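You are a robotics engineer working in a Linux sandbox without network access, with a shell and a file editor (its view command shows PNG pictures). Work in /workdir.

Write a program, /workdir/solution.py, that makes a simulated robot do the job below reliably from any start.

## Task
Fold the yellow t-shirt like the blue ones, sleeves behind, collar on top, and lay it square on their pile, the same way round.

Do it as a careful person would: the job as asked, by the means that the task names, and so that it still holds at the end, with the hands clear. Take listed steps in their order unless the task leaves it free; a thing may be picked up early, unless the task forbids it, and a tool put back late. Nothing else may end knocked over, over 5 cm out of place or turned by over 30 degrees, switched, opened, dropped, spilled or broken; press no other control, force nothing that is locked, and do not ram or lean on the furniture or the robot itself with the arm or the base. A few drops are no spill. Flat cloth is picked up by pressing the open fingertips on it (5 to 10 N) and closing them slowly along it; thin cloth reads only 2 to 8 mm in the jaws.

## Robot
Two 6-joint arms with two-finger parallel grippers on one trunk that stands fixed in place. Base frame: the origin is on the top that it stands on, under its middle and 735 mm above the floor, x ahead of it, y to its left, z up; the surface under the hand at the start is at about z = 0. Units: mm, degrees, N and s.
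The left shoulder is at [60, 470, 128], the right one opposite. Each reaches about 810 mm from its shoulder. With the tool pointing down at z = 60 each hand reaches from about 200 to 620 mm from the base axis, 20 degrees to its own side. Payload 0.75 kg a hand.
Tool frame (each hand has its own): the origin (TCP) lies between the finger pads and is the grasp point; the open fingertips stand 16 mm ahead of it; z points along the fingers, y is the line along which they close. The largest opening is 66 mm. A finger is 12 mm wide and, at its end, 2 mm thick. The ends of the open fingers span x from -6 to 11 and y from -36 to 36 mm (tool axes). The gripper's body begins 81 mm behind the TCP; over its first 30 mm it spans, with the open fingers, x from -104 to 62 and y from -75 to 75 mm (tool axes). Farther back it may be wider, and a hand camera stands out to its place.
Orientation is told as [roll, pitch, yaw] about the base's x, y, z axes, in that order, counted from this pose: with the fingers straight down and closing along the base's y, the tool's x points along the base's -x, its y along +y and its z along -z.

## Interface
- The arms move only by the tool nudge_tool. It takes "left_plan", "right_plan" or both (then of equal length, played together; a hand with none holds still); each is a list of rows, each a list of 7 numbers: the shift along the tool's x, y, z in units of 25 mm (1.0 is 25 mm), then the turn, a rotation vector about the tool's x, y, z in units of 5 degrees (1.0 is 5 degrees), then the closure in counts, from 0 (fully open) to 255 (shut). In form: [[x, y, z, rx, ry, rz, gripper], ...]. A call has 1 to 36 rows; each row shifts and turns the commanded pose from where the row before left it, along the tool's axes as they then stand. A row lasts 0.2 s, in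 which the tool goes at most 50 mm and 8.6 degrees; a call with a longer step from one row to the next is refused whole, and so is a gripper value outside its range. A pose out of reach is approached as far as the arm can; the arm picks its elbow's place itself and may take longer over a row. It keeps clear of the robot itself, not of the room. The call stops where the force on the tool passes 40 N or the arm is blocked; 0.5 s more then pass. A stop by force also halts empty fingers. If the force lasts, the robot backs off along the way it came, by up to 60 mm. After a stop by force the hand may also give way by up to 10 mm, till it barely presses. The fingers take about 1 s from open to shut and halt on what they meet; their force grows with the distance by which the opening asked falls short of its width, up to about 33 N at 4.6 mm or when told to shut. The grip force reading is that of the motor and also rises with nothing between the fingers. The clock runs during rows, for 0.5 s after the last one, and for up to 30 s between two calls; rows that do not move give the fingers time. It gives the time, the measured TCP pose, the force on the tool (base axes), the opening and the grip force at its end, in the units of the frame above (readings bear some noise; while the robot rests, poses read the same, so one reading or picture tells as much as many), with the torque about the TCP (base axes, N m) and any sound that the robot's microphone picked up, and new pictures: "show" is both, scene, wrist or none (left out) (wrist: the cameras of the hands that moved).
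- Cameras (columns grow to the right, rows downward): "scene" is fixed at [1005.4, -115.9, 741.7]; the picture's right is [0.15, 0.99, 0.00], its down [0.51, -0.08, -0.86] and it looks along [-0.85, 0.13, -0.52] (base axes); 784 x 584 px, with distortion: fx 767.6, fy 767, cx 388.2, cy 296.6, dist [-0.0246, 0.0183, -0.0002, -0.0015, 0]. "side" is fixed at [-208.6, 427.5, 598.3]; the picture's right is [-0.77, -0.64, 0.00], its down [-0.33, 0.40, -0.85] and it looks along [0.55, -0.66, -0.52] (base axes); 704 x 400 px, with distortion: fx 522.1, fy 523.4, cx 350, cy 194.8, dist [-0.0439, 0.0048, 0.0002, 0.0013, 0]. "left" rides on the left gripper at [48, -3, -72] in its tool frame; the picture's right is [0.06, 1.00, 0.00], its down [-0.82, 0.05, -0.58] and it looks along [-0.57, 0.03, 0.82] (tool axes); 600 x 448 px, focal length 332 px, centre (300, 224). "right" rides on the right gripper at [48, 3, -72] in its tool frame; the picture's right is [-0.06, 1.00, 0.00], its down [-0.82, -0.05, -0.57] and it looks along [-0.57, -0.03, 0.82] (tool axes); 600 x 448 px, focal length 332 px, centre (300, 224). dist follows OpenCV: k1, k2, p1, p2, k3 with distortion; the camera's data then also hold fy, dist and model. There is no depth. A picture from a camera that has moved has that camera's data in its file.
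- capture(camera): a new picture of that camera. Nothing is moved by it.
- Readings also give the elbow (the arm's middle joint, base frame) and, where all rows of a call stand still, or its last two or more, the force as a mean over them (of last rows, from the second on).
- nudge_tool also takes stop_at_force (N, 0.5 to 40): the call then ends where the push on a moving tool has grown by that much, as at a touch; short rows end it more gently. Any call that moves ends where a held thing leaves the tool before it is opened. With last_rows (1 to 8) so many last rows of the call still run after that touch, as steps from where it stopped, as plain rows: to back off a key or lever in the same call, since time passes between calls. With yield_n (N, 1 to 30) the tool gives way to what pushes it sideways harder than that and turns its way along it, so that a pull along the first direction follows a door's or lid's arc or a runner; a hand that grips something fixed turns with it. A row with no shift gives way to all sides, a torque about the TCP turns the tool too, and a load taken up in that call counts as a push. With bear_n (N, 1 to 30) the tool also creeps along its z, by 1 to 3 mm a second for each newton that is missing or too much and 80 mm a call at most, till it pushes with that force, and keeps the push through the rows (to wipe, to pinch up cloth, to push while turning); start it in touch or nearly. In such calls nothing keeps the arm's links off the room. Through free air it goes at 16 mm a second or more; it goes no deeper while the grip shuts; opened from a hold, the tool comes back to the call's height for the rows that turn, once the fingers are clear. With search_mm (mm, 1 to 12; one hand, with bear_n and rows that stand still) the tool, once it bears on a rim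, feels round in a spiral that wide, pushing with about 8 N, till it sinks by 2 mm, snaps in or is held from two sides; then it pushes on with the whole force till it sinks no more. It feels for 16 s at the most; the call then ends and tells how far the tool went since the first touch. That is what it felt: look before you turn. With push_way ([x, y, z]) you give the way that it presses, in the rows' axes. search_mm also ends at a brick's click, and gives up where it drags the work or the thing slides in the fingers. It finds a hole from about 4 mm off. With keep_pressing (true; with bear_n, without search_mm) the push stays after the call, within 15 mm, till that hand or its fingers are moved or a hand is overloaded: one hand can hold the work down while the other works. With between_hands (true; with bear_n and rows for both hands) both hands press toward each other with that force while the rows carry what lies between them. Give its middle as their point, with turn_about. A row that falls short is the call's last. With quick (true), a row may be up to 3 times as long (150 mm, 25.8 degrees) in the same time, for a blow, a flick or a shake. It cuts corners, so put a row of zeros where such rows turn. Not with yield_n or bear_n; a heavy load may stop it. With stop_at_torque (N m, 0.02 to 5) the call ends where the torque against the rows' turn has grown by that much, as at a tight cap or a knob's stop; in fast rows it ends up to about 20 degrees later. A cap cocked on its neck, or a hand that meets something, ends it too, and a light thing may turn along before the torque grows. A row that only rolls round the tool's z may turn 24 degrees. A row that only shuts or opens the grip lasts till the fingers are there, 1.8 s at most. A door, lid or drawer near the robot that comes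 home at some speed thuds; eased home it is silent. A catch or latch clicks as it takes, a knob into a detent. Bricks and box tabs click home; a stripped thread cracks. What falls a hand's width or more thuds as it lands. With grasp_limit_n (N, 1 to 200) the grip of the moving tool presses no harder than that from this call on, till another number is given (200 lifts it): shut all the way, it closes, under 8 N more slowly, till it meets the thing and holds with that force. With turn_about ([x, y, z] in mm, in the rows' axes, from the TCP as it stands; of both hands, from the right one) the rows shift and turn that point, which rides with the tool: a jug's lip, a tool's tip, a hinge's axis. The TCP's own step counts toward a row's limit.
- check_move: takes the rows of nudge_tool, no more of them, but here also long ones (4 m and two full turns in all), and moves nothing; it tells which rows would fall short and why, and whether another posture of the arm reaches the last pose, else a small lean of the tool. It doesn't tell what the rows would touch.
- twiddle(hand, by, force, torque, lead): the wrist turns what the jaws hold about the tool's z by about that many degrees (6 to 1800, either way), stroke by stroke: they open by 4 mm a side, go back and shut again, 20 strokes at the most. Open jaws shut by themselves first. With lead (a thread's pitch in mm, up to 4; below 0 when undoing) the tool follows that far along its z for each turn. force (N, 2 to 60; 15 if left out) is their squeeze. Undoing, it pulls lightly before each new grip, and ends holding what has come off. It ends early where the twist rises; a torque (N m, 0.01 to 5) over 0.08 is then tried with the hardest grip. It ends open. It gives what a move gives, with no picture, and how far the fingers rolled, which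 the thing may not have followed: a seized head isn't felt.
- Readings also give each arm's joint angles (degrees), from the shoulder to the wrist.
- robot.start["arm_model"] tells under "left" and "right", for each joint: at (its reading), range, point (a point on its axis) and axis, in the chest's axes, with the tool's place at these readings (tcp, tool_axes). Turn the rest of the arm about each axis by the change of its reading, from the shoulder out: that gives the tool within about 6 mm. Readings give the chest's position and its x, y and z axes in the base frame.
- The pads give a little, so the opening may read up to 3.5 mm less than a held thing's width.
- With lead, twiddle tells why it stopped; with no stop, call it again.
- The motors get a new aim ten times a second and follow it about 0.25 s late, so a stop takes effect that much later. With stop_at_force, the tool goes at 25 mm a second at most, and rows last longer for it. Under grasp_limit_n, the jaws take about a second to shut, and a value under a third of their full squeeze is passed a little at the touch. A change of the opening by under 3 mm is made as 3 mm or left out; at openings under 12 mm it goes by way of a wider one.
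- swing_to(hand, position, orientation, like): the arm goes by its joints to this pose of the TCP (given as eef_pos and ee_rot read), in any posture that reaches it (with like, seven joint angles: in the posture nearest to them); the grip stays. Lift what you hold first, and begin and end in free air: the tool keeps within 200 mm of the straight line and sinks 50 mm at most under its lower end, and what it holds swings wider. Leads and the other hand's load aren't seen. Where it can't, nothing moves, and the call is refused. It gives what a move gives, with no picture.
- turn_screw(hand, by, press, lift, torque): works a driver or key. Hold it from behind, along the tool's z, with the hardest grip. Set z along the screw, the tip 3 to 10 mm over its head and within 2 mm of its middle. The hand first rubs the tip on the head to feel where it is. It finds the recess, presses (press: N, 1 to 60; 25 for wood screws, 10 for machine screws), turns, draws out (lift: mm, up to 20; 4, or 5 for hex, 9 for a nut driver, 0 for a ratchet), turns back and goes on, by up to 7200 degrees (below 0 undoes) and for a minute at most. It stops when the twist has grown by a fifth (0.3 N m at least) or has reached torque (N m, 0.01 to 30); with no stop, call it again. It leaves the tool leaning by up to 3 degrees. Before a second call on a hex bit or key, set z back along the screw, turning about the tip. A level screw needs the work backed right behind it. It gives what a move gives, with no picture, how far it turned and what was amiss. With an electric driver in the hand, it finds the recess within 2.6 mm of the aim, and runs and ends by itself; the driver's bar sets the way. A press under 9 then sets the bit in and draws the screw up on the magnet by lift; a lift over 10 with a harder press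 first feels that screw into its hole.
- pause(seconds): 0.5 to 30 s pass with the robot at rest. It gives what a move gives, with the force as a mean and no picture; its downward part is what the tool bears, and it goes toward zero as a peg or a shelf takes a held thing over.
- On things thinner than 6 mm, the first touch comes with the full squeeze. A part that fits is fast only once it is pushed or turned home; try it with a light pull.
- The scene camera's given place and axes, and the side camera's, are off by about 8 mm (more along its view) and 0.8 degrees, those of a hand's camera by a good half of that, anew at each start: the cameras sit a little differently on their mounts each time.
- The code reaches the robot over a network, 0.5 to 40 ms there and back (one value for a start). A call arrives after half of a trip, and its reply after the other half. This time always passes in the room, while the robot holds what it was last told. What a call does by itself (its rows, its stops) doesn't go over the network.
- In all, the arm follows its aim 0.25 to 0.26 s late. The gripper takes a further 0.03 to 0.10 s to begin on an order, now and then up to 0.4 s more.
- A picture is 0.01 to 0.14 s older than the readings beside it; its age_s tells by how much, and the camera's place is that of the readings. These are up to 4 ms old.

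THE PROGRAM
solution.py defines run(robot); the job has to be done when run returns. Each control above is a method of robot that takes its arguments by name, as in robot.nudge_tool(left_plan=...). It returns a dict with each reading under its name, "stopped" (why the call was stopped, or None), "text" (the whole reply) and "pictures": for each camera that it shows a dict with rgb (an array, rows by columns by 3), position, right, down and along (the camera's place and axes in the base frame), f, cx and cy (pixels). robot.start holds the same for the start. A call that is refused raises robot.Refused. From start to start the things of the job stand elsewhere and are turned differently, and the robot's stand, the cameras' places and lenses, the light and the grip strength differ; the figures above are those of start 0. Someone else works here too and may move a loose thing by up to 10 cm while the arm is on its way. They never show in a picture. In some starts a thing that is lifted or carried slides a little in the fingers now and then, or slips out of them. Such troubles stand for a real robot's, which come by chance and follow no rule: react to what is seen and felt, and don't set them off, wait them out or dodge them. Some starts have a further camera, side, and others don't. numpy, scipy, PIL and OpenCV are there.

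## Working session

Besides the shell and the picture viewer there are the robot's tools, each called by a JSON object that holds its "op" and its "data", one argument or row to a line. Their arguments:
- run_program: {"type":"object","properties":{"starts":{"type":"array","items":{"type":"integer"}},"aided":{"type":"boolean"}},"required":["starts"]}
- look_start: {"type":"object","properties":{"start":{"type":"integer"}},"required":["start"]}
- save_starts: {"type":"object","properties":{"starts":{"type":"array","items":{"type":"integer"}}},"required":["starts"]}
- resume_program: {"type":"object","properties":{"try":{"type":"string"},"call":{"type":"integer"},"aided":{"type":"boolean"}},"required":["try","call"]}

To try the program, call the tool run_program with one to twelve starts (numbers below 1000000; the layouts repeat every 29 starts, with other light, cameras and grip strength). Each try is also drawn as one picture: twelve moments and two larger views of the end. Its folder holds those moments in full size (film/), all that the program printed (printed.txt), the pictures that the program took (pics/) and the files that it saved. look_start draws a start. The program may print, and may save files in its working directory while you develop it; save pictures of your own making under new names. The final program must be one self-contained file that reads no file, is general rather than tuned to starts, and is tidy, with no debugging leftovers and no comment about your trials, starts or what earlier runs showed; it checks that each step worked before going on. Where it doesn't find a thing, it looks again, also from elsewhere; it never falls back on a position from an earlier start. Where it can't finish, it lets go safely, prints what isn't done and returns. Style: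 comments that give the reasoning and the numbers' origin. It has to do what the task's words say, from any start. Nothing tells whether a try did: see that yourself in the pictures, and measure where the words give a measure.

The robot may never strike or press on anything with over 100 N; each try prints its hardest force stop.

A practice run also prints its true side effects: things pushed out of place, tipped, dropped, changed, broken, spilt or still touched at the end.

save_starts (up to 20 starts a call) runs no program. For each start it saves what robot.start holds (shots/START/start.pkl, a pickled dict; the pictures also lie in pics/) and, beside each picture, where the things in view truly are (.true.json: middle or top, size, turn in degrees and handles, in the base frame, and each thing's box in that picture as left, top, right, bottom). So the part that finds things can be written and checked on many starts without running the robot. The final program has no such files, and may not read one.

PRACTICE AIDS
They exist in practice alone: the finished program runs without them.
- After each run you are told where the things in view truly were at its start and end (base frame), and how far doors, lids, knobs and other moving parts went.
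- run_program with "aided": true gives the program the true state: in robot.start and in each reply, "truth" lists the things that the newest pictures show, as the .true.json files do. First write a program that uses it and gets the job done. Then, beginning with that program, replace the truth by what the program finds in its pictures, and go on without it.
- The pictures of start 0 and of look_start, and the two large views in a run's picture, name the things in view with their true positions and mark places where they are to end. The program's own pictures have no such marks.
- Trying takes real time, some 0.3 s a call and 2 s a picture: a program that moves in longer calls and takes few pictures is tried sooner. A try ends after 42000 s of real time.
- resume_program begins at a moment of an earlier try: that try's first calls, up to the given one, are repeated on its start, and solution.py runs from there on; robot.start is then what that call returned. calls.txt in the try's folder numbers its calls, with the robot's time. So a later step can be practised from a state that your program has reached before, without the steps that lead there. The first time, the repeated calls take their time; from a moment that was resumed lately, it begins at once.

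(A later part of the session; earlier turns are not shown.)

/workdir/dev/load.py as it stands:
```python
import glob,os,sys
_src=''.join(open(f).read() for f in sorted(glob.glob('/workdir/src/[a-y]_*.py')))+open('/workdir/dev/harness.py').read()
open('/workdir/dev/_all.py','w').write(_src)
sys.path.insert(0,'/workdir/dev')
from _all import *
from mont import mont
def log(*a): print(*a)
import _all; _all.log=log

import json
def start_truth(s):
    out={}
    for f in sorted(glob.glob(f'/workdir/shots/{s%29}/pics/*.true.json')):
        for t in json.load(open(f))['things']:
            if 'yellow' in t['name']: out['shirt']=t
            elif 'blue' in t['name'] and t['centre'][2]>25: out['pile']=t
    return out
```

```bash
cd /workdir && cat src/e_spread.py
```

```text
# --------------------------------------------------------- opening the shirt
# The shirt is opened as a person does it: hung up by two points, drawn taut and laid down
# again. Hung by its sleeves it lets the hem fall free; hung by the hem's corners it is flat.

# Sizes of this shirt when it lies flat (origin: middle of the hem).
BODY_WIDTH, BODY_LENGTH, SPAN, ARMPIT, SHOULDERS = 310.0, 430.0, 440.0, 250.0, 395.0
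CUFF = (210.0, 312.0)                 # the middle of a sleeve's end
MIDDLE = np.array([330.0, 0.0])       # where both hands reach well
SLANTS = np.arange(-50, 51, 10)       # degrees from the x axis at which the shirt may be laid


def densely(corners, spacing=15.0):
    """Points along a chain of straight lines."""
    return np.vstack([np.linspace(a, b, int(np.linalg.norm(np.subtract(b, a)) / spacing) + 2)
                      for a, b in zip(corners, corners[1:])])


def both_sides(points):
    return np.vstack([points, np.multiply(points, [-1, 1])])


# The outline leaves out the sleeves, which may lie any way.
FLAT_OUTLINE = both_sides(np.vstack([densely([(0, 0), (BODY_WIDTH / 2, 0), (BODY_WIDTH / 2, ARMPIT - 40)]),
                                     densely([(125, SHOULDERS), (50, BODY_LENGTH), (0, BODY_LENGTH - 14)], 8.0)]))


def fit_flat(mask, starts, outline=FLAT_OUTLINE):
    """The frame in which the flat shirt's outline fits the patch best, and the mean miss (rms, mm).
    starts: guesses of the shirt's middle and the bearing of its collar."""
    distance, outline = signed_distance(mask), outline - [0, BODY_LENGTH / 2]

    def misses(change, start):
        pose = start + change
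        return ndimage.map_coordinates(distance, cells(Frame(pose[:2], heading(pose[2])).place(outline)).T[::-1],
                                       order=1, mode="nearest")

    fits = [(least_squares(misses, np.zeros(3), loss="soft_l1", f_scale=5.0, x_scale=[10, 10, 3], max_nfev=40,
                           args=(start,)), start) for start in np.array(starts)]
    best, start = min(fits, key=lambda fit: fit[0].cost)
    pose = start + best.x
    centre = Frame(pose[:2], heading(pose[2]))
    return Frame(centre.place((0, -BODY_LENGTH / 2)), centre.v), np.sqrt(np.mean(best.fun ** 2))


def reach_cost(hand, xy):
    """Upright fingers reach the table from 230 to 560 mm from the shoulder; leaning, to 700.
    The arm has to pass the pole on its way."""
    base = shoulder(hand)[:2]
    distance = np.linalg.norm(xy - base, axis=-1)
    nearest = base + (xy - base) * np.clip((base - xy) @ base / distance ** 2, 0, 1)[..., None]
    return (short_of(distance, 260) / 25) ** 2 + (short_of(560, distance) / 45) ** 2 + (short_of(680, distance) / 5) ** 2 \
        + (short_of(np.linalg.norm(nearest, axis=-1), 90) / 8) ** 2


def hand_at(frame, side):
    return "left" if side * frame.u[1] > 0 else "right"


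def lay_spots(table, width, depth, directions, by_hem):
    """Places to lay the hanging shirt, with their costs, best first: frames whose origin is where the hands end
    up, and whose v runs along the cloth that trails behind them."""
    origins = np.stack(np.meshgrid(np.arange(60, 660, 10), np.arange(-300, 301, 15)), -1).reshape(-1, 1, 2)
    half = BODY_WIDTH / 2
    cloth = [(u, v) for u in np.linspace(-half, half, 7) for v in np.linspace(0, depth - 40, 8)]
    cloth += both_sides([(SPAN / 2, depth - 75), (SPAN / 2 - 20, depth - 160)] if by_hem else
                        [(width / 2, 0), (width / 2 - 30, 70)]).tolist()
    spots = []
    for direction in directions:
        frame = Frame((0, 0), heading(direction))

        def laid(*points):
            return origins + frame.place(points)

        room = sample(table.room, laid(*cloth, (0, depth))).min(1)
        cost = (short_of(room, 45) / 25) ** 2 + (short_of(room, 12) / 3) ** 2
        cost += (short_of(table.inside(laid(*cloth)).min(1), 20) / 8) ** 2
        for side in (-1, 1):
            hand, held = hand_at(frame, side), laid((side * width / 2, 0), (side * width / 2, depth + 20))
            cost += reach_cost(hand, held) @ [1, 0.3] + (short_of(np.linalg.norm(held[:, 1], axis=1), 75) / 5) ** 2
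            cost += (short_of(np.minimum(sample(table.room, held[:, 0]), table.inside(held[:, 0])), 60) / 20) ** 2
            if by_hem:
                # The folds: the hem is carried up, and each side is best taken by both hands.
                # The hem's edge comes to lie some 25 mm beyond the fingertips.
                strip = laid((side * 50, -18), (side * 50, depth - 35))
                cost += (reach_cost(hand, strip) + (short_of(free_room(strip), [60, 90]) / 5) ** 2).sum(1)
                cost += (short_of(free_room(laid((0, -25))[:, 0]), 30) / 5) ** 2
                pair = laid((side * half, -5), (side * (SPAN / 2 - 15), depth - 135))
                cost += np.min([reach_cost(a, pair[:, 0]) + reach_cost(b, pair[:, 1])
                                for a, b in itertools.permutations(HANDS)], axis=0).clip(0, 12) / 2
            else:
                cost += reach_cost(hand, laid((side * half, depth - 60))[:, 0])
        start = laid((0, depth + 40))[:, 0]
        cost += (short_of(np.linalg.norm(start, axis=1), 80) / 10) ** 2 + (short_of(start[:, 0], 60) / 10) ** 2
        cost += (np.sin(np.radians(direction)) / 0.4) ** 2
        spots.append((cost.min(), Frame(origins[cost.argmin(), 0], frame.v)))
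    return sorted(spots, key=lambda spot: spot[0])


def near_bearing(degrees, near, period=360.0):
    return near + (degrees - near + period / 2) % period - period / 2


def laying_stops(frame, u, depth, drag, closing, floor=0.0, z=10.0):
    """Stops that lay hanging cloth on a floor of this height, for a hand at u in the frame. The lower end
    touches down while the hand already moves along, and it goes farther than it sinks, so that the cloth
    is drawn out straight. closing: the hand's present closing direction; z: where it lets go."""
    closing = near_bearing(bearing(frame.v), closing, 180)
    pitch = 35 * np.sign(heading(closing) @ frame.v)
    return [stop(frame.place((u, depth + drag)), floor + depth + 25, closing),
            stop(frame.place((u, depth + drag - 50)), floor + depth - 30, closing),
            stop(frame.place((u, 45)), floor + z + 30, closing, pitch, EASY)] + \
        withdrawal(frame.place((u, 0)), floor + z, closing, pitch, -15 * frame.v)


def edge_grips(corners, middle, bite):
    """Pinches across the line between two corners, 15 mm in from its ends. The inner fingertip comes
    down on the cloth, bite mm from its edge, and the outer one beside it. Returns them and the opening."""
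    along = unit(corners[1] - corners[0])
    inward = across(along) * np.sign(across(along) @ (middle - corners[0]))
    return [(corner + 15 * way * along + (bite - 10) / 2 * inward, bearing(inward))
            for corner, way in zip(corners, (1, -1))], bite + 10


def tip_grips(ends, bite):
    """Pinches on two points that stick out, such as the sleeves. Returns them and the opening."""
    along = unit(ends[1] - ends[0])
    return [(end + (bite - 13) * way * along, bearing(along) + 90) for end, way in zip(ends, (1, -1))], 40.0


class Laying:
    """How hanging cloth is to be laid: with its trailing end toward one of the directions."""

    def __init__(self, table, directions, by_hem):
        self.table, self.directions, self.by_hem = table, np.ravel(directions), by_hem
        self.depth = BODY_LENGTH - (15 if by_hem else 60)
        self.taut = BODY_WIDTH - 10 if by_hem else SPAN - 20

    def spots(self, width):
        return [spot for _, spot in lay_spots(self.table, width, self.depth, self.directions, self.by_hem)[:6]]

    def stops(self, width):
        """The best spot at which both hands can lay it, and their stops, if there is one."""
        for spot in self.spots(width):
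            # The cloth is drawn along as far as both hands can begin ahead of it.
            for drag in (45, 35, 25, 15, 5, -10, -25, -60, -100, -140, -180):
                ways = {hand: laying_stops(spot, SIDE[hand] * np.sign(spot.u[1]) * width / 2, self.depth, drag, 0.0)
                        for hand in HANDS}
                if all(postures(hand, way[0], self.table, np.zeros((0, 4)))[1].min() < 20 for hand, way in ways.items()):
                    break
            if Plan(ways, self.table).cost < IMPOSSIBLE:
                return spot, ways
        return None, None


class SidewaysLaying(Laying):
    """The arms cannot cross. To turn the shirt round, they lay the hem straight ahead of the robot,
    with the rest of it away from the pile, and then change corners."""

    def __init__(self, table):
        super().__init__(table, -100 * np.sign(table.pile.frame.origin[1]), True)

    def spots(self, width):
        way = heading(self.directions[0])
        return [Frame(MIDDLE - [back, 0] - 25 * way, way) for back in (15, 0, 30)]


def hanging_plan(bench, grips, laying, ordered):
    """A plan that hangs the shirt up by two pinches. ordered: the first is the left hand's."""
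    apart, plans = np.linalg.norm(grips[0][0] - grips[1][0]), []
    # The laying is planned along, so that the wrists start from a posture that allows it.
    spot, lay = laying.stops(laying.taut)
    for order in [grips] if ordered else itertools.permutations(grips):
        line = order[0][0] - order[1][0]
        if spot and line[1] > -0.4 * apart and apart > 90:       # else the arms would cross or the hands touch
            ways = {}
            for hand, (xy, closing) in zip(HANDS, order):
                closing = near_bearing(closing, bearing(line) - 90, 180)
                ways[hand] = approach(xy, closing) + [stop(xy, 70, closing)] + [
                    stop(MIDDLE + [0, SIDE[hand] * width / 2], laying.depth + 30, 0)
                    for width in (min(apart, laying.taut), laying.taut)] + lay[hand]
            plans.append(Plan(ways, bench.table))
    return min(plans, key=lambda plan: plan.cost, default=None)


def hang_and_lay(bench, plan, laying):
    """Hangs the pinched shirt up, draws it taut and lays it down. Returns the frame that it was laid in."""
    arms = bench.arms
    plan.follow(arms, PINCHED + 2)
    width = pull_taut(arms, SPAN + 30) - 4
    spot, lay = laying.stops(width)
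    if not spot:
        raise Trouble("there is no room to lay the shirt")
    ways = {hand: [stop(tip, tip[2], 0)] + lay[hand] for hand, tip in tips(arms).items()}
    bench.lay_down(Plan(ways, bench.table, {hand: arms.joints(hand) for hand in HANDS}), 30.0)
    return spot


def fetch(bench, bite):
    """Takes the shirt to the middle of the table with one hand. Lifted high, it falls open."""
    pile, centre = bench.table.pile, MAP_POINTS[bench.mask].mean(0)
    if bench.on_pile():
        # Pinched just below its collar, a packet comes undone.
        covered = MAP_POINTS[signed_distance(bench.mask & pile.mask) < -25]
        xy = min(covered, key=lambda xy: np.linalg.norm(xy - pile.frame.place((0, pile.length / 2 - 70))), default=centre)
        pinches = [(xy, closing, pile.height + 24) for closing in (0, 45, 90, 135)]
    else:
        edges = sorted(bench.outline[::20], key=lambda xy: np.linalg.norm(xy - MIDDLE))[:4]
        pinches = [(xy + (bite - 10) * unit(centre - xy), bearing(centre - xy), 0.0) for xy in edges]
    # It is laid across the table, toward the pile, and ends far enough from that for a hand to get between.
    side = np.sign(pile.frame.origin[1])
    end = np.array([MIDDLE[0] - 30, side * min(np.min(side * MAP_POINTS[pile.mask][:, 1]) - 130, 110)])
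    start, high = end - [0, side * 220], BODY_LENGTH + 40
    plans = [bench.plan([approach(xy, closing, z) + [stop(xy, z + 130, closing), stop((xy + 2 * start) / 3, high, closing),
                                                     stop(start, high, closing), stop(start, 300, closing)]
                         + withdrawal(end, 30, closing, 0, 0)], 40.0) for xy, closing, z in pinches]
    plan = min(plans, key=lambda plan: plan.cost)
    bench.pinch(plan, bite + 20, look=not bench.on_pile())
    bench.lay_down(plan, 40.0)


def against(pile):
    """Turning the packet over turns its collar round, so it has to start out pointing against the pile's."""
    return 0 if pile.frame.v[0] < 0 else 180


def sleeve_end(outline, side):
    """The middle of a sleeve's outermost part, on an outline given in the flat shirt's frame."""
    upper = outline[outline[:, 1] > ARMPIT - 40]
    outermost = upper[side * upper[:, 0] > np.max(side * upper[:, 0]) - 18]
    return outermost[np.argmin(np.abs(outermost[:, 1] - outermost[:, 1].mean()))]


def holds(bench, flat, spot, bite):
    """Ways to take the shirt next, the most promising first: the pinches, their opening, the laying, and
    whether the hands are set. flat: its frame if it lies nearly flat. spot: where it was laid last."""
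    table, outline, middle = bench.table, bench.outline, bench.outline.mean(0)
    forward = against(table.pile)
    by_hem, by_tips = Laying(table, SLANTS + forward, True), Laying(table, SLANTS + [[0], [180]], False)

    def corners(frame, *ways):
        return [outline[np.argmax(frame.local(outline) @ way)] for way in ways]

    if flat:
        # Only with this corner of the hem in the left hand does it come down face down and the right way round.
        left = -heading(forward)[0] * (-1 if bench.face_up() else 1)
        hem = corners(flat, (left, -1.2), (-left, -1.2))
        yield *edge_grips(hem, middle, bite), by_hem, True
        yield *edge_grips(hem[::-1], middle, bite), SidewaysLaying(table), True
        yield *tip_grips(flat.place([sleeve_end(flat.local(outline), side) for side in (-1, 1)]), bite), by_tips, False
    elif spot and abs(spot.v[1]) > 0.9:
        # It was laid sideways, and the hands change corners.
        left = -np.sign(spot.u[1])
        yield *edge_grips(corners(spot, (left, -1.5), (-left, -1.5)), middle, bite), by_hem, True
    elif spot:
        # If it hung by its sleeves, the hem trails: a straight edge as wide as the body, square to the laying.
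        hem = corners(spot, (-1, 1.2), (1, 1.2))
        width, slant = np.diff(spot.local(hem), axis=0)[0]
        bulge = np.abs(sample(signed_distance(bench.mask), np.linspace(*hem, 20))).max()
        if 0.8 < width / BODY_WIDTH < 1.1 and abs(slant) < width / 4 and bulge < 26:
            yield *edge_grips(hem, middle, bite), by_hem, False
    if spot:
        # What hung lowest is a sleeve or a corner of the hem. With the farther one of the two
        # held points it makes a better pair, and in a few such steps that pair is the sleeves.
        lowest, = corners(spot, (0, 1))
        held = max(corners(spot, (-1, -1), (1, -1)), key=lambda xy: np.linalg.norm(xy - lowest))
        yield *tip_grips([lowest, held], bite), by_tips, False
    # Of a heap, the two points that lie farthest apart mostly are the sleeves.
    apart = np.linalg.norm(outline[:, None] - outline, axis=2)
    yield *tip_grips(outline[list(np.unravel_index(apart.argmax(), apart.shape))], bite), by_tips, False


def open_out(bench):
    """Lays the shirt flat and face down, with its collar against the pile's. Returns its frame."""
    spot, repeats, misses, shifts = None, 0, 0, 0
    for attempt in range(24):
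        bench.look()
        middle = MAP_POINTS[bench.mask].mean(0)
        frame, miss = fit_flat(bench.mask, [[*middle, direction] for direction in range(0, 360, 30)])
        # A shirt that is twisted stays so while it hangs by its hem; after some repeats it is opened afresh.
        flat = frame if miss < 14 and repeats % 4 < 3 else None
        if miss < 14 and not bench.face_up() and frame.v @ heading(against(bench.table.pile)) > 0.5:
            # A sleeve that lies far in has taken its shoulder under the chest. Each repeat lowers the demands.
            shortest = min(side * sleeve_end(frame.local(rim(bench.mask)), side)[0] for side in (-1, 1))
            if miss < 9.5 + 1.5 * repeats and shortest > SPAN / 2 - 48 - 6 * repeats:
                return frame
        bite = 24 + 5 * (misses % 3)
        try:
            if shifts < 3 and make_room(bench):
                shifts += 1
                continue
            for grips, opening, laying, ordered in () if bench.on_pile() or misses > 3 else holds(bench, flat, spot, bite):
                plan = hanging_plan(bench, grips, laying, ordered)
                if plan and plan.cost < AWKWARD:
                    bench.pinch(plan, opening)
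                    spot, repeats = None, repeats + (miss < 14)
                    spot = hang_and_lay(bench, plan, laying)
                    break
            else:
                spot = None
                fetch(bench, bite)
            misses = 0
        except Trouble:
            bench.let_go()
            misses += 1
    raise Trouble("the shirt could not be laid flat")
```

```bash
cd /workdir && cat src/g_pile.py dev/e15.py dev/x.py dev/harness.py
```

```text
# --------------------------------------------------------- sliding the pile
# A packet keeps its shape only while both hands hold it, and the pile may stand beyond one
# hand's reach. Then the pile is slid to where both reach it, and back again with the shirt on it.

# Pushes: the side that leads (degrees from the collar), the way's length, and how far the pile turns on it.
PUSHES = np.array(list(itertools.product((0, 90, 180, 270), (15, 25, 35, 50, 65, 80, 100, 125, 150, 175, 200, 230, 260),
                                         (-40, -32, -25, -19, -14, -10, -6, -3, 0, 3, 6, 10, 14, 19, 25, 32, 40))), float)
SQUARE = np.array(list(itertools.product(np.linspace(-0.5, 0.5, 5), repeat=2)))


def placed(centres, directions, points):
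    """Where points (u, v) lie on the table for many frames at once."""
    v = np.moveaxis(heading(directions), 0, -1)[..., None, :]
    points = np.asarray(points, float)
    return centres[..., None, :] + points[:, :1] * v[..., ::-1] * [1, -1] + points[:, 1:] * v


def pushes(table, centre, direction, room):
    """All pushes from this place of the pile: their costs, the ways of the fingertips and their bearings,
    and the pile's middles and bearings at the end. room: the top view of the distance to obstacles."""
    pile = table.pile
    side, length, turned = PUSHES.T[..., None]
    directions = direction + turned * np.linspace(0, 1, 7)
    steps = np.moveaxis(heading((directions[:, 1:] + directions[:, :-1]) / 2 + side) * length / 6, 0, -1)
    centres = centre + np.cumsum(np.pad(steps, ((0, 0), (1, 0), (0, 0))), axis=1)
    # The pile goes square to the pushed face, and turns the faster the farther from its middle it is pushed.
    depth, breadth = np.where(side % 180, pile.width, pile.length) / 2, np.where(side % 180, pile.length, pile.width) / 2
    # Its friction acts as if at a radius of 135 mm, or 173 lengthwise. The open fingertips span 33 mm to each side.
    lever = np.where(side % 180, 135, 173) ** 2 * np.radians(turned) / length
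    aside = np.clip(lever, 48 - breadth, breadth - 48)
    ahead = np.moveaxis(heading(directions + side), 0, -1)
    fingers = centres - depth[..., None] * ahead + aside[..., None] * ahead[..., ::-1] * [1, -1]
    edges = placed(centres, directions, SQUARE * [pile.width, pile.length])
    clear = np.minimum(sample(room, edges), table.inside(edges) + 10).min(2)
    cost = 1 + (length / 300 + (turned / 40) ** 2 + IMPOSSIBLE * (np.abs(lever - aside) > 10))[:, 0]
    cost += (short_of(clear.min(1), min(15, clear[0, 0])) / 3) ** 2 + (short_of(clear[:, -1], 15) / 8) ** 2
    # The hand comes down 30 mm behind the pile, and its wrist leans farther back.
    behind = fingers - 30 * ahead
    cost += (short_of(sample(room, behind[:, 0]), 45) / 6) ** 2 + (short_of(free_room(behind).min(1), 65) / 6) ** 2
    cost += np.min([reach_cost(hand, fingers - 60 * ahead).max(1) for hand in HANDS], axis=0) / 3
    return cost, fingers, directions + side, centres[:, -1], directions[:, -1]


def poke(xy, z, way):
    """A stop at which the open fingers, side by side, touch a place from behind. They lean so that only
    their tips touch. A fingertip's side lies 7 mm from its middle."""
    return stop(xy - 7 * heading(way), z, way - 90, 0, EXACT, 25)


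def pushing_stops(fingers, ways):
    """At 14 mm up the fingers push the lowest shirt, and the others ride on it."""
    def behind(i, back, z):
        return poke(fingers[i] - back * heading(ways[i]), z, ways[i])

    return [behind(0, 28, HOVER + 20), behind(0, 24, 30), behind(0, 22, 14)] + \
        [behind(i, 0, 14) for i in range(len(fingers))] + [behind(-1, 25, 18), behind(-1, 35, HOVER + 20)]


def pushing_plan(bench, room, judge):
    """The first of up to three pushes that bring the pile to the best place (a beam search), and
    the frame that it should end in. judge: the cost of the pile's middles and bearings."""
    table = Table(bench.table.limits, bench.table.pile, pushing=True)
    cost, fingers, ways, centres, directions = pushes(table, table.pile.frame.origin, bearing(table.pile.frame.v), room)
    total = cost + judge(centres, directions)
    # A row for each place reached: the number of the first push, the cost so far, x, y and the bearing.
    reached, promise = np.c_[np.arange(len(cost)), cost, centres, directions], total.copy()
    for _ in range(2):
        # Of places that lie close together only the best goes on, so that detours are tried too.
        reached = reached[np.argsort(promise + 5 * reached[:, 1])]
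        kept, onward = np.sort(np.unique(np.rint(reached[:, 2:] / [45, 45, 14]), axis=0, return_index=True)[1])[:70], []
        for first, spent, x, y, direction in reached[kept]:
            cost, _, _, *ends = pushes(table, np.array([x, y]), direction, room)
            onward.append(np.c_[np.full(len(cost), first), spent + cost, ends[0], ends[1]])
        reached = np.vstack(onward)
        promise = reached[:, 1] + judge(reached[:, 2:4], reached[:, 4])
        np.minimum.at(total, reached[:, 0].astype(int), promise)
    for i in np.argsort(total)[:10]:
        plan = bench.plan([pushing_stops(fingers[i], ways[i])], 25.0, table)
        if plan.cost < AWKWARD:
            return plan, Frame(centres[i], heading(directions[i]))
    raise Trouble("no hand can get behind the pile")


def push(bench, judge):
    """Pushes the pile once, with the shirt if that lies on it, and finds it again."""
    loaded = bench.on_pile()
    room = free_room(MAP_POINTS) if loaded else np.minimum(free_room(MAP_POINTS), signed_distance(bench.mask))
    plan, end = pushing_plan(bench, room, judge)
    bench.home = bench.home or bench.table.pile.frame
    arms = bench.arms
    bench.go_to_start(plan)
    try:
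        plan.follow(arms, 2)
        plan.settle(arms)
        plan.follow(arms, -3, step=15.0)
        plan.follow(arms)
    except Trouble:
        bench.let_go()
    bench.find_pile(bench.eyes.inspect(end), end.v + bench.table.pile.frame.v, "cloth" if loaded else "blue")
    if loaded:
        bench.mask = bench.table.pile.mask


def laying_cost(centres, directions):
    """How awkward it is for the two hands to lay the packet on a pile in these frames."""
    cost = (near_bearing(directions, 0, 180) / 22) ** 4
    for hand in HANDS:
        held = np.where((np.cos(np.radians(directions)) * SIDE[hand] > 0)[..., None, None],
                        *(placed(centres, directions, [(u, -105), (u, 125)]) for u in (-70, 70)))
        cost = cost + (reach_cost(hand, held) + (short_of(free_room(held), 70) / 8) ** 2
                       + (short_of(held[..., 0], 60) / 10) ** 2).sum(-1)
    return 2 * np.sqrt(cost)


def distance_from(home):
    """The judge of pushes that are to bring the pile back: 1 for each 4 mm, or 1.6 degrees."""
    return lambda centres, directions: np.hypot(np.linalg.norm(centres - home.origin, axis=-1),
                                                2.5 * near_bearing(directions - bearing(home.v), 0)) / 4


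def pile_is_home(bench, near=5.0):
    frame = bench.home and bench.table.pile.frame
    return not frame or distance_from(bench.home)(frame.origin, bearing(frame.v)) < near


def bring_back(bench):
    """Slides the pile back to within 20 mm or 8 degrees of where it stood; after a few pushes, 30 mm
    or 12 degrees will do."""
    bench.look(bench.table.pile.height)
    for near in (5, 5, 6, 7.5, 7.5, 7.5, 7.5):
        push(bench, distance_from(bench.home))
        if pile_is_home(bench, near):
            return
    raise Trouble("the pile is not back in its place")


def make_room(bench):
    """Slides the pile aside if it stands where the shirt has to be spread. Tells whether it did."""
    pile = bench.table.pile

    def in_the_way(centres, directions):
        return short_of(np.abs(placed(centres, directions, SQUARE * [pile.width, pile.length])[..., 1]).min(-1), 190) / 6

    if bench.on_pile():
        # Taken off the pile, a packet falls any way, and to sort it out the hands need 110 mm on that side.
        crowded = area(bench.mask) < 1.8 * pile.area and np.abs(MAP_POINTS[pile.mask][:, 1]).min() < 110
    else:
        # Beyond this cost, a hand misses a sleeve or a corner of the hem.
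        crowded = lay_spots(bench.table, BODY_WIDTH - 10, BODY_LENGTH - 15, SLANTS + against(pile), True)[0][0] > 30
    if crowded:
        push(bench, in_the_way)
    return crowded


def feel_top(bench):
    """Touches the pile to learn its height better than the pictures tell it."""
    pile, arms = bench.table.pile, bench.arms
    plan = bench.plan([approach(pile.frame.origin, bearing(pile.frame.v), pile.top + 8)])
    bench.go_to_start(plan)
    plan.follow(arms, 2)
    plan.follow(arms)
    hand, = plan.paths
    arms.still({hand: 0}, 12, bear_n=4.0)
    pile.top = np.clip(tips(arms)[hand][2], pile.height, pile.height + 20)
    plan.retreat(arms, 0)


def stack(bench, forward):
    """Turns the packet over onto the pile, which is first brought within easy reach."""
    pile = bench.table.pile
    for attempt in range(6):
        if laying_cost(pile.frame.origin, bearing(pile.frame.v)) < 16 + 4 * attempt \
                and turning_plan(bench, forward, 28).cost < AWKWARD:
            break
        push(bench, laying_cost)
    feel_top(bench)

    def act(bite):
        bench.find_pile(bench.eyes.inspect(pile.frame), pile.frame.v)
        plan = turning_plan(bench, forward, bite + 4)
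        bench.pinch(plan, bite + 20)
        if PAUSE:
            plan.follow(bench.arms, PINCHED + 3)       # the rest after a call lets it stop swinging
        bench.lay_down(plan)

    until_done(bench, act, bench.on_pile, "the packet could not be picked up", 12.0)
real_run=run
class Cap(BaseException): pass
def run(robot):
    robot=Spy(robot); instrument(robot); G=globals(); n=[0]
    ready,fa,hp,pinch=Bench.get_ready,faults,hanging_plan,Bench.pinch
    def ready2(b):
        ready(b); p=b.table.pile; log('PILE',p.frame.origin.round(),round(bearing(p.frame.v)),p.width,p.length,p.height,b.table.limits.tolist()); log('TRUE',blue(robot))
        os.makedirs('/workdir/cal',exist_ok=True); pickle.dump((b.arms.zero_error,b.arms.mount_error,b.eyes.fingers),open(f'/workdir/cal/{START}.pkl','wb'))
    def fa2(pile,views):
        n[0]+=1; vdump(f'v_laid{n[0]}',views); dump(f'pile{n[0]}',{**pile.__dict__,'frame':(pile.frame.origin,pile.frame.v)}); log(f'MEASURE laid{n[0]} call',robot.n,'min',round((time.time()-T0)/60))
        r=fa(pile,views); b=Block(footprint(views,'shirt',12.,'shirt'),pile.frame.v); log('FAULTS',round(b.width),round(b.length),' '.join(f"{k}{v:.2f}" for k,v in zip('col pile size edge out sq smooth'.split(),r.values()))); true_result(robot); return r
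    def hp2(b,grips,laying,ordered):
        r=hp(b,grips,laying,ordered); log('HOLD',('side' if isinstance(laying,SidewaysLaying) else 'hem' if laying.by_hem else 'tips'),r and round(r.cost)); return r
    def pinch2(*a,**k):
        if time.time()-T0>CAP*60: raise Cap()
        return pinch(*a,**k)
    Bench.get_ready=ready2; G['faults']=fa2; G['hanging_plan']=hp2; Bench.pinch=pinch2
    try: real_run(robot)
    except Cap: log('CAPPED')
    except Exception: log(traceback.format_exc()); raise
    log('END call',robot.n,'min',round((time.time()-T0)/60),blue(robot))
CAP=100
ALLOWANCES=(0.85,)
PAUSE=START%2==0
_ft,_wb,_ti,_se=feel_top,worst_bulge,tuck_in,Plan.settle
def feel_top(b): _ft(b); log('FELT',b.table.pile.top,b.table.pile.height)
def worst_bulge(*a): r=_wb(*a); log('BULGE',np.round(r)); return r
def settle2(s,arms,*a):
    _se(s,arms,*a)
    if sys._getframe(1).f_code.co_name=='tuck_in':
        h,=s.paths; log('TUCK',h,round(s.cost),tips(arms)[h].round(),tip_of(h,s.paths[h][s.done]).round())
        if s.done==s.marks[5] and SNAP: snap(arms.robot,'tuck',('scene',h))
Plan.settle=settle2
SNAP=True
# ---- development harness
import os, pickle, time, re, sys
T0=time.time()
START=int(re.search(r'start(\d+)',os.getcwd()).group(1)) if re.search(r'start(\d+)',os.getcwd()) else -1
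def log(*a):
    with open('log.txt','a') as f: print(*a,file=f)
np.set_printoptions(precision=1,suppress=True,linewidth=200)
class Spy:
    def __init__(s,robot): s.r=robot; s.start=robot.start; s.Refused=robot.Refused; s.n=0; s.truth=robot.start.get('truth'); s.t=0
    def __getattr__(s,name):
        def f(**kw):
            t=time.time(); r=getattr(s.r,name)(**kw); s.n+=1
            if r.get('truth'): s.truth=r['truth']
            if name!='capture':
                hs=[h for h in HANDS if h+'_plan' in kw]
                odd=[x[:150] for x in r['text'].split('\n') if not re.match(r'(stops so far|t:|left_|right_|chest|(left|right) joints allow)',x)]
                log(f"  c{s.n} t={r['t']} (+{r['t']-s.t:.1f} sim, {time.time()-t:.0f} real)",len(kw.get(hs[0]+'_plan')) if hs else name,{k:v for k,v in kw.items() if 'plan' not in k} or '',*[f"{h[0]}:{np.round(r[h+'_eef_pos']).astype(int).tolist()} F{np.round(r[h+'_ft_force']).astype(int).tolist()} w{r[h+'_width']}" for h in hs],odd or '')
                s.t=r['t']
            return r
        return f
def shirt_truth(robot):
    return ([t for t in robot.truth or [] if 'yellow' in t['name']] or [None])[0]
def save_top(name,colour):
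    cv2.imwrite(name+'.jpg',np.clip(colour[::-1,::-1,::-1]*215,0,255).astype(np.uint8))
def snap(robot,tag,cams=('scene','side')):
    for c in cams:
        r=robot.capture(camera=c); cv2.imwrite(f's{robot.n:03d}_{tag}_{c}.jpg',np.asarray(r['pictures'][c]['rgb'])[...,::-1])
    t=shirt_truth(robot)
    log(tag,'call',robot.n,{k:t[k] for k in ('own_corners','neck','lies_open','top_z')} if t else '')
def dump(name,obj):
    pickle.dump(obj,open(name+'.pkl','wb'))
def vdump(name,views): dump(name,[{k:x for k,x in v.__dict__.items() if k not in('colour','printed','shirt','blue','cloth')} for v in views])
def vload(name):
    out=[]
    for d in pickle.load(open(name,'rb')):
        v=View.__new__(View); v.__dict__.update(d); mark_colours(v); out.append(v)
    return out
def setup(robot,fresh=False):
    robot=Spy(robot); arms=Arms(robot); eyes=Eyes(arms); f=f'/workdir/cal/{START}.pkl'
    if os.path.exists(f) and not fresh:
        arms.zero_error,arms.mount_error,eyes.fingers=pickle.load(open(f,'rb'))
        arms.closure={h:0 if arms.width(h)>20 else 255 for h in HANDS}
    else:
        t=time.process_time(); views=eyes.calibrate(); log('calib',len(views),time.process_time()-t,arms.zero_error,arms.mount_error)
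        os.makedirs('/workdir/cal',exist_ok=True); pickle.dump((arms.zero_error,arms.mount_error,eyes.fingers),open(f,'wb')); vdump('calviews',views)
    return robot,arms,eyes
import traceback
def instrument(robot):
    look,plan,unlike,pinch,let_go=Bench.look,Bench.plan,Bench.unlike,Bench.pinch,Bench.let_go; n=[0]; G=globals()
    def look2(s,height=4.0,views=None):
        views=views or s.eyes.survey(); n[0]+=1; stage=sys._getframe(1).f_code.co_name
        if stage=='until_done': stage=sys._getframe(2).f_code.co_name
        vdump(f'v_{n[0]:02d}_{stage}',views); look(s,height,views); b=Block(s.mask); t=shirt_truth(robot)
        log('LOOK',n[0],stage,'call',robot.n,'area',round(area(s.mask)/100),'print',round(area(s.printed)/100),'block',round(b.width),round(b.length),b.reach.round(),round(b.fill,2),t and [np.int32(t['corners']).tolist(),np.int32(t['neck']).tolist(),t['top_z']])
    def pinch2(s,p,*a,**k):
        log('PLAN',round(p.cost),{h:w[0,:2].round() for h,w in p.stops.items()})
        try: pinch(s,p,*a,**k)
        finally: log('PINCH',*[f"{h[0]} w{s.arms.width(h)} tip{tips(s.arms)[h].round()} tilt{np.degrees(np.arcsin(s.arms.pose(h)[1][2,:2])).round()} el{s.arms.joints(h)[2]:.0f}" for h in p.paths])
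    def unlike2(s,h,xy): r=unlike(s,h,xy); log('UNLIKE',round(r,2)); return r
    def let_go2(s): log('TROUBLE',repr(sys.exc_info()[1]),[f.name for f in traceback.extract_tb(sys.exc_info()[2])]); let_go(s)
    Bench.look,Bench.unlike,Bench.pinch,Bench.let_go=look2,unlike2,pinch2,let_go2
    def wrap(name,show):
        f=G[name]
        def g(*a,**k): t=time.process_time(); r=f(*a,**k); log(name.upper(),show(r),f'({time.process_time()-t:.1f}s)'); return r
        G[name]=g
    fr=lambda f:f'{f.origin.round()} {bearing(f.v):.0f}'
    wrap('fit_flat',lambda r:f'{fr(r[0])} {r[1]:.1f}'); wrap('pull_taut',round); wrap('hang_and_lay',fr); wrap('fetch',str); wrap('loose_ends',lambda r:np.round(r).tolist())
    wrap('pushing_plan',lambda r:f'{list(r[0].paths)} cost {r[0].cost:.0f} to {fr(r[1])}'); wrap('turning_plan',lambda r:round(r.cost))
    fp=Bench.find_pile
    def fp2(s,views,*a):
        fp(s,views,*a)
        if len(views)==3: log('FOUND',fr(s.table.pile.frame),'TRUE',blue(robot))
    Bench.find_pile=fp2
def cached_bench(robot):
    robot,arms,eyes=setup(robot); instrument(robot); b=Bench(robot); b.arms,b.eyes=arms,eyes
    views=eyes.survey(); close=eyes.inspect(Pile(views).frame.origin); vdump('v_pile',close); b.table=Table(table_limits(views),Pile(close)); p=b.table.pile
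    log('PILE',p.frame.origin.round(),round(bearing(p.frame.v)),p.width,p.length,p.height,b.table.limits.tolist()); return robot,b
def blue(robot):
    return [(np.int32(t['centre']).tolist(),round(near_bearing(t['yaw']+90,0))) for t in robot.truth or [] if 'blue' in t['name']]
def true_result(robot):
    t=shirt_truth(robot); b=[x for x in robot.truth or [] if 'blue' in x['name']]
    if not t or not b: return
    b=max(b,key=lambda x:x['centre'][2]); F=Frame(b['centre'][:2],heading(b['yaw']+90))
    log('TRUTH in pile frame',{k:np.int32(np.c_[F.local(np.reshape(t[k],(-1,3))[:,:2]),np.reshape(t[k],(-1,3))[:,2]]).tolist() for k in('corners','own_corners','neck','centre') if k in t},{k:t[k] for k in t if k in('size','top_z','lies_open','yaw')})
```

View /workdir/view/a.jpg

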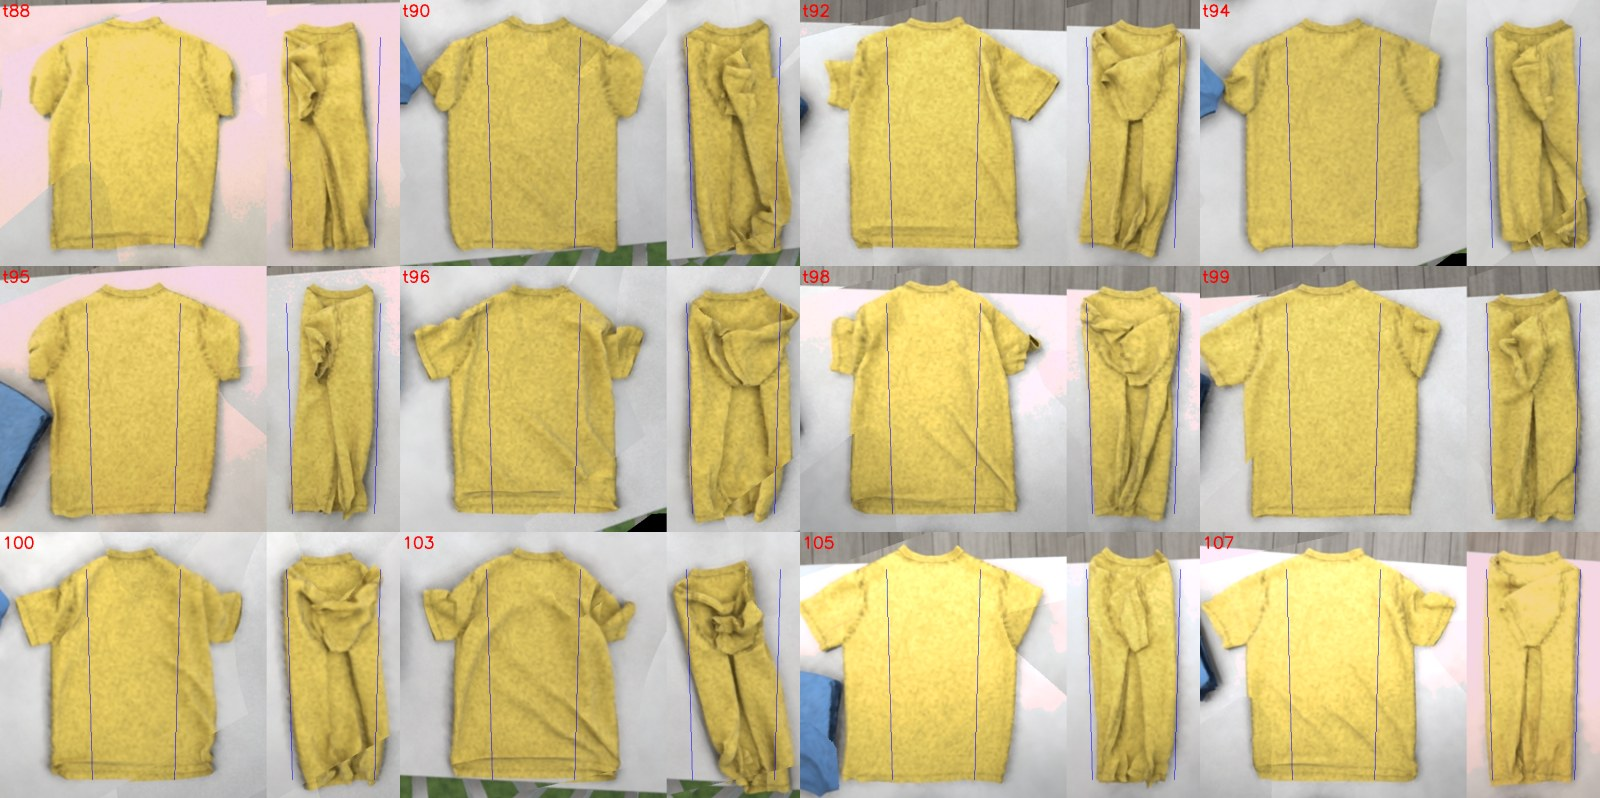

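```bash
cd /workdir && cat dev/strips.py; cat dev/laid.py; ls runs | tr '\n' ' ' | cut -c1-3000; echo; ls runs/026_start88; grep -v '^  c' runs/026_start88/log.txt | cut -c1-260 | tail -32
```

```text
import sys; sys.path.insert(0,'/workdir/dev')
from laid import *
# strips.py RUN hem shoulder: edge of the strip minus the intended crease
ims=[]; cr=lambda v:94+np.interp(v,[0,395],[float(sys.argv[2]),float(sys.argv[3])]); V=np.array([25,110,200,290,365])
for d in sorted(glob.glob(f'runs/{sys.argv[1]}_*'),key=lambda d:int(d.split('start')[1])):
    L=open(d+'/log.txt').read().split('\nLOOK ')[1:]; k=[i for i,p in enumerate(L) if p.split()[1]=='fold_side']
    if not k: continue
    a=k[0]; b=a
    while b+1 in k: b+=1
    def fr(p): m=re.search(r'FIT_FLAT \[\s*(-?[\d.]+)\s+(-?[\d.]+)\] (-?\d+)',p); return Frame((float(m[1]),float(m[2])),heading(float(m[3])))
    F=fr(L[a-1]); view=lambda i:vload(glob.glob(f'{d}/v_{i+1:02d}_*')[0])
    def edges(vs): P=F.local(MAP_POINTS[footprint(vs,'shirt',4.)]); return [np.array([np.max(s*P[abs(P[:,1]-v)<3,0],initial=0) for v in V]) for s in(-1,1)]
    v0,v1=view(a-1),view(b); e=edges(v1); e1=edges(view(a))[0]
    print(d[-3:].strip('t'),'A' if F.v[0]>0 else 'B','first',np.int32(e1-cr(V)),'end',*[np.int32(x-cr(V)) for x in e],'shift',F.local(fr(L[a]).place((0,200)))[0].round(),*[' '.join(re.findall(r'[lr] w[\d.]+',(re.findall('PINCH.*',p) or [''])[0])).replace(' w','')+';' for p in L[a-1:b]])
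    for vs in(v0,v1):
        im=render(vs[:1]+vs[:1]*0+vs[1:],Frame(F.place((0,215)),F.v),6.,500)
        for s in(-1,1): cv2.line(im,(int(250+s*cr(0)),465),(int(250+s*cr(395)),70),(255,0,0),1)
        ims.append(im if vs is v0 else im[:,125:375])
    ims[-2:]=[cv2.putText(np.hstack(ims[-2:]),d[-3:],(4,30),0,1,(0,0,255),2)]
sheet(ims,400,4)
import sys; sys.path.insert(0,'/workdir/dev')
from load import *
# laid.py TILE COLS dirs... : laid packets in the pile's frame as the program found it
def cases(dirs):
    for d in [d for a in dirs for d in sorted(glob.glob(a),key=lambda d:(d.split('_start')[0],int(d.split('_start')[1])))]:
        fr=tp=None
        for l in open(d+'/log.txt'):
            m=re.match(r'(?:FOUND|PILE) \[\s*(-?[\d.]+)\s+(-?[\d.]+)\] (-?\d+)',l)
            if m: fr=Frame((float(m[1]),float(m[2])),heading(float(m[3])))
            if l.startswith('PILE'): h=float(l.split('[[')[0].split()[-1])
            if l.startswith('TURNING_PLAN'): tp=l.split()[1]
            m=re.match(r'MEASURE (laid\d*)',l)
            if m: yield d,m[1],fr,h,tp
def render(vs,fr,height,size=300):
    P=fr.grid(size,size,1.0)[::-1][:size,:size]; col=np.zeros(P.shape[:2]+(3,),np.float32); best=np.zeros(P.shape[:2])
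    for k,v in enumerate(vs):
        laid,q=project(v,v.colour,height,P); q=q*(3 if k==1 else 1); col[q>best]=laid[q>best]; best=np.maximum(best,q)
    return np.ascontiguousarray(np.clip(col[...,::-1]*215,0,255).astype(np.uint8))
def sheet(ims,w,cols):
    ims=[cv2.resize(im,(w,w*im.shape[0]//im.shape[1]),interpolation=cv2.INTER_AREA) for im in ims]
    while len(ims)%cols: ims.append(ims[0]*0)
    cv2.imwrite('/workdir/view/a.jpg',np.vstack([np.hstack(ims[i:i+cols]) for i in range(0,len(ims),cols)]),[1,88])
if __name__=='__main__':
    ims=[]
    for d,tag,fr,h,tp in cases(sys.argv[3:]):
        im=render(vload(f'{d}/v_{tag}.pkl'),fr,62.); cv2.rectangle(im,(56,36),(244,264),(255,0,0),1)
        cv2.putText(im,f"{d[-11:].split('/')[-1].replace('_start','/')} {tag[4:]} {fr.origin.astype(int)} {bearing(fr.v):.0f} c{tp}",(2,14),0,.45,(0,0,255),1); ims.append(im)
    sheet(ims,int(sys.argv[1]),int(sys.argv[2]))
003_start3 004_start10 005_start10 006_start10 006_start26 006_start4 006_start8 007_start0 007_start1 007_start10 007_start13 007_start20 007_start21 007_start24 007_start26 007_start3 007_start4 007_start8 007_start9 008_start0 008_start1 008_start10 008_start20 008_start21 008_start4 009_start1 009_start11 009_start15 009_start19 009_start20 009_start4 010_start0 010_start1 010_start10 010_start11 010_start13 010_start19 010_start20 010_start26 010_start3 010_start4 010_start8 010_start9 011_start0 011_start1 011_start10 011_start11 011_start13 011_start19 011_start20 011_start26 011_start3 011_start4 011_start8 011_start9 012_start4 013_start19 014_start0 015_start19 016_start4 017_start4 018_start19 019_start0 019_start1 019_start10 019_start11 019_start13 019_start19 019_start20 019_start26 019_start3 019_start4 019_start8 019_start9 020_start0 020_start1 020_start11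 020_start13 020_start15 020_start19 020_start24 020_start4 021_start0 021_start1 022_start0 022_start1 022_start10 022_start11 022_start13 022_start19 022_start20 022_start26 022_start3 022_start4 022_start8 022_start9 023_start0 023_start10 023_start11 023_start13 023_start15 023_start19 023_start2 023_start20 023_start22 023_start3 023_start4 023_start6 024_start34 024_start36 024_start41 024_start43 024_start44 024_start45 024_start46 024_start47 024_start50 024_start52 024_start56 024_start57 025_start60 025_start62 025_start64 025_start68 025_start72 025_start73 025_start77 025_start80 025_start82 025_start83 025_start84 025_start87 026_start100 026_start103 026_start105 026_start107 026_start88 026_start90 026_start92 026_start94 026_start95 026_start96 026_start98 026_start99 

calls.txt
film
film.png
log.txt
pics
pile1.pkl
printed.txt
solution.py
v_01_open_out.pkl
v_02_open_out.pkl
v_03_open_out.pkl
v_04_open_out.pkl
v_05_fold_side.pkl
v_06_fold_side.pkl
v_07_fold_in_half.pkl
v_08_stack.pkl
v_09_bring_back.pkl
v_laid1.pkl
LOOSE_ENDS [] (0.0s)
PLAN 80 {'left': array([100.,  98.]), 'right': array([102., -13.])}
UNLIKE 0.0
UNLIKE 0.0
PINCH r w2.4 tip[106.  -4.   5.] tilt[25.  0.] el113 l w3.5 tip[103.  96.   6.] tilt[25. -0.] el133
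LOOK 7 fold_in_half call 184 area 303 print 0 block 143 211 [ 74. 106.  74. 111.] 0.94 [[[323, -35, 16], [538, -18, 2], [505, 121, 26], [322, 112, 22]], [533, 34, 2], 43.0]
PUSHING_PLAN ['left'] cost 2 to [314. 394.] 175 (1.8s)
FOUND [315. 399.] 178 TRUE [([310, 400, 31], 177), ([308, 399, 10], 176)]
PUSHING_PLAN ['left'] cost 2 to [329. 225.] -168 (1.9s)
FOUND [338. 233.] -163 TRUE [([334, 233, 31], -163), ([332, 231, 10], -164)]
PUSHING_PLAN ['left'] cost 3 to [195. 189.] -163 (1.8s)
FOUND [204. 194.] -162 TRUE [([201, 193, 31], -162), ([200, 191, 10], -163)]
TURNING_PLAN 104 (1.8s)
FELT 40.78005305840742 34.0
FOUND [204. 195.] -162 TRUE [([201, 193, 31], -162), ([199, 191, 10], -163)]
TURNING_PLAN 104 (1.9s)
PLAN 104 {'left': array([329.,  93.]), 'right': array([330., -14.])}
UNLIKE 0.0
UNLIKE 0.0
PINCH r w5.9 tip[333. -11.   9.] tilt[35.  1.] el99 l w6.3 tip[330.  90.   9.] tilt[16. -1.] el102
LOOK 8 stack call 248 area 394 print 137 block 166 234 [ 90. 125.  90. 120.] 0.89 [[[127, 84, 55], [319, 154, 45], [280, 297, 59], [84, 229, 52]], [97, 154, 43], 87.0]
MEASURE laid1 call 254 min 68
FAULTS 155 225 col0.28 pile0.00 size1.32 edge0.53 out0.68 sq0.13 smooth0.36
TRUTH in pile frame {'corners': [[-80, 104, 55], [-73, -100, 45], [74, -107, 59], [70, 100, 52]], 'own_corners': [[-54, 70, 51], [22, 39, 48], [-16, 15, 65], [15, 10, 60]], 'neck': [[-4, 110, 43]], 'centre': [[-1, -13, 58]]} {'top_z': 87.0, 'lies_open': 0.26}
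BULGE [ 5. -1. 24. 82.]
TROUBLE Trouble("the shirt is not of the pile's size") ['succeeds', 'fold_and_stack', 'examine']
LOOK 9 bring_back call 260 area 378 print 123 block 165 230 [ 90. 124.  88. 118.] 0.88 [[[127, 84, 55], [319, 154, 45], [280, 297, 59], [84, 229, 52]], [97, 154, 43], 87.0]
PUSHING_PLAN ['left'] cost 7 to [346. 245.] -159 (2.1s)
FOUND [343. 244.] -157 TRUE [([343, 247, 31], -158), ([342, 246, 10], -159)]
PUSHING_PLAN ['left'] cost 4 to [318. 440.] 171 (1.8s)
FOUND [314. 434.] 170 TRUE [([315, 437, 31], 169), ([313, 436, 10], 168)]
END call 281 min 72 [([315, 437, 31], 169), ([313, 436, 10], 168)]
```

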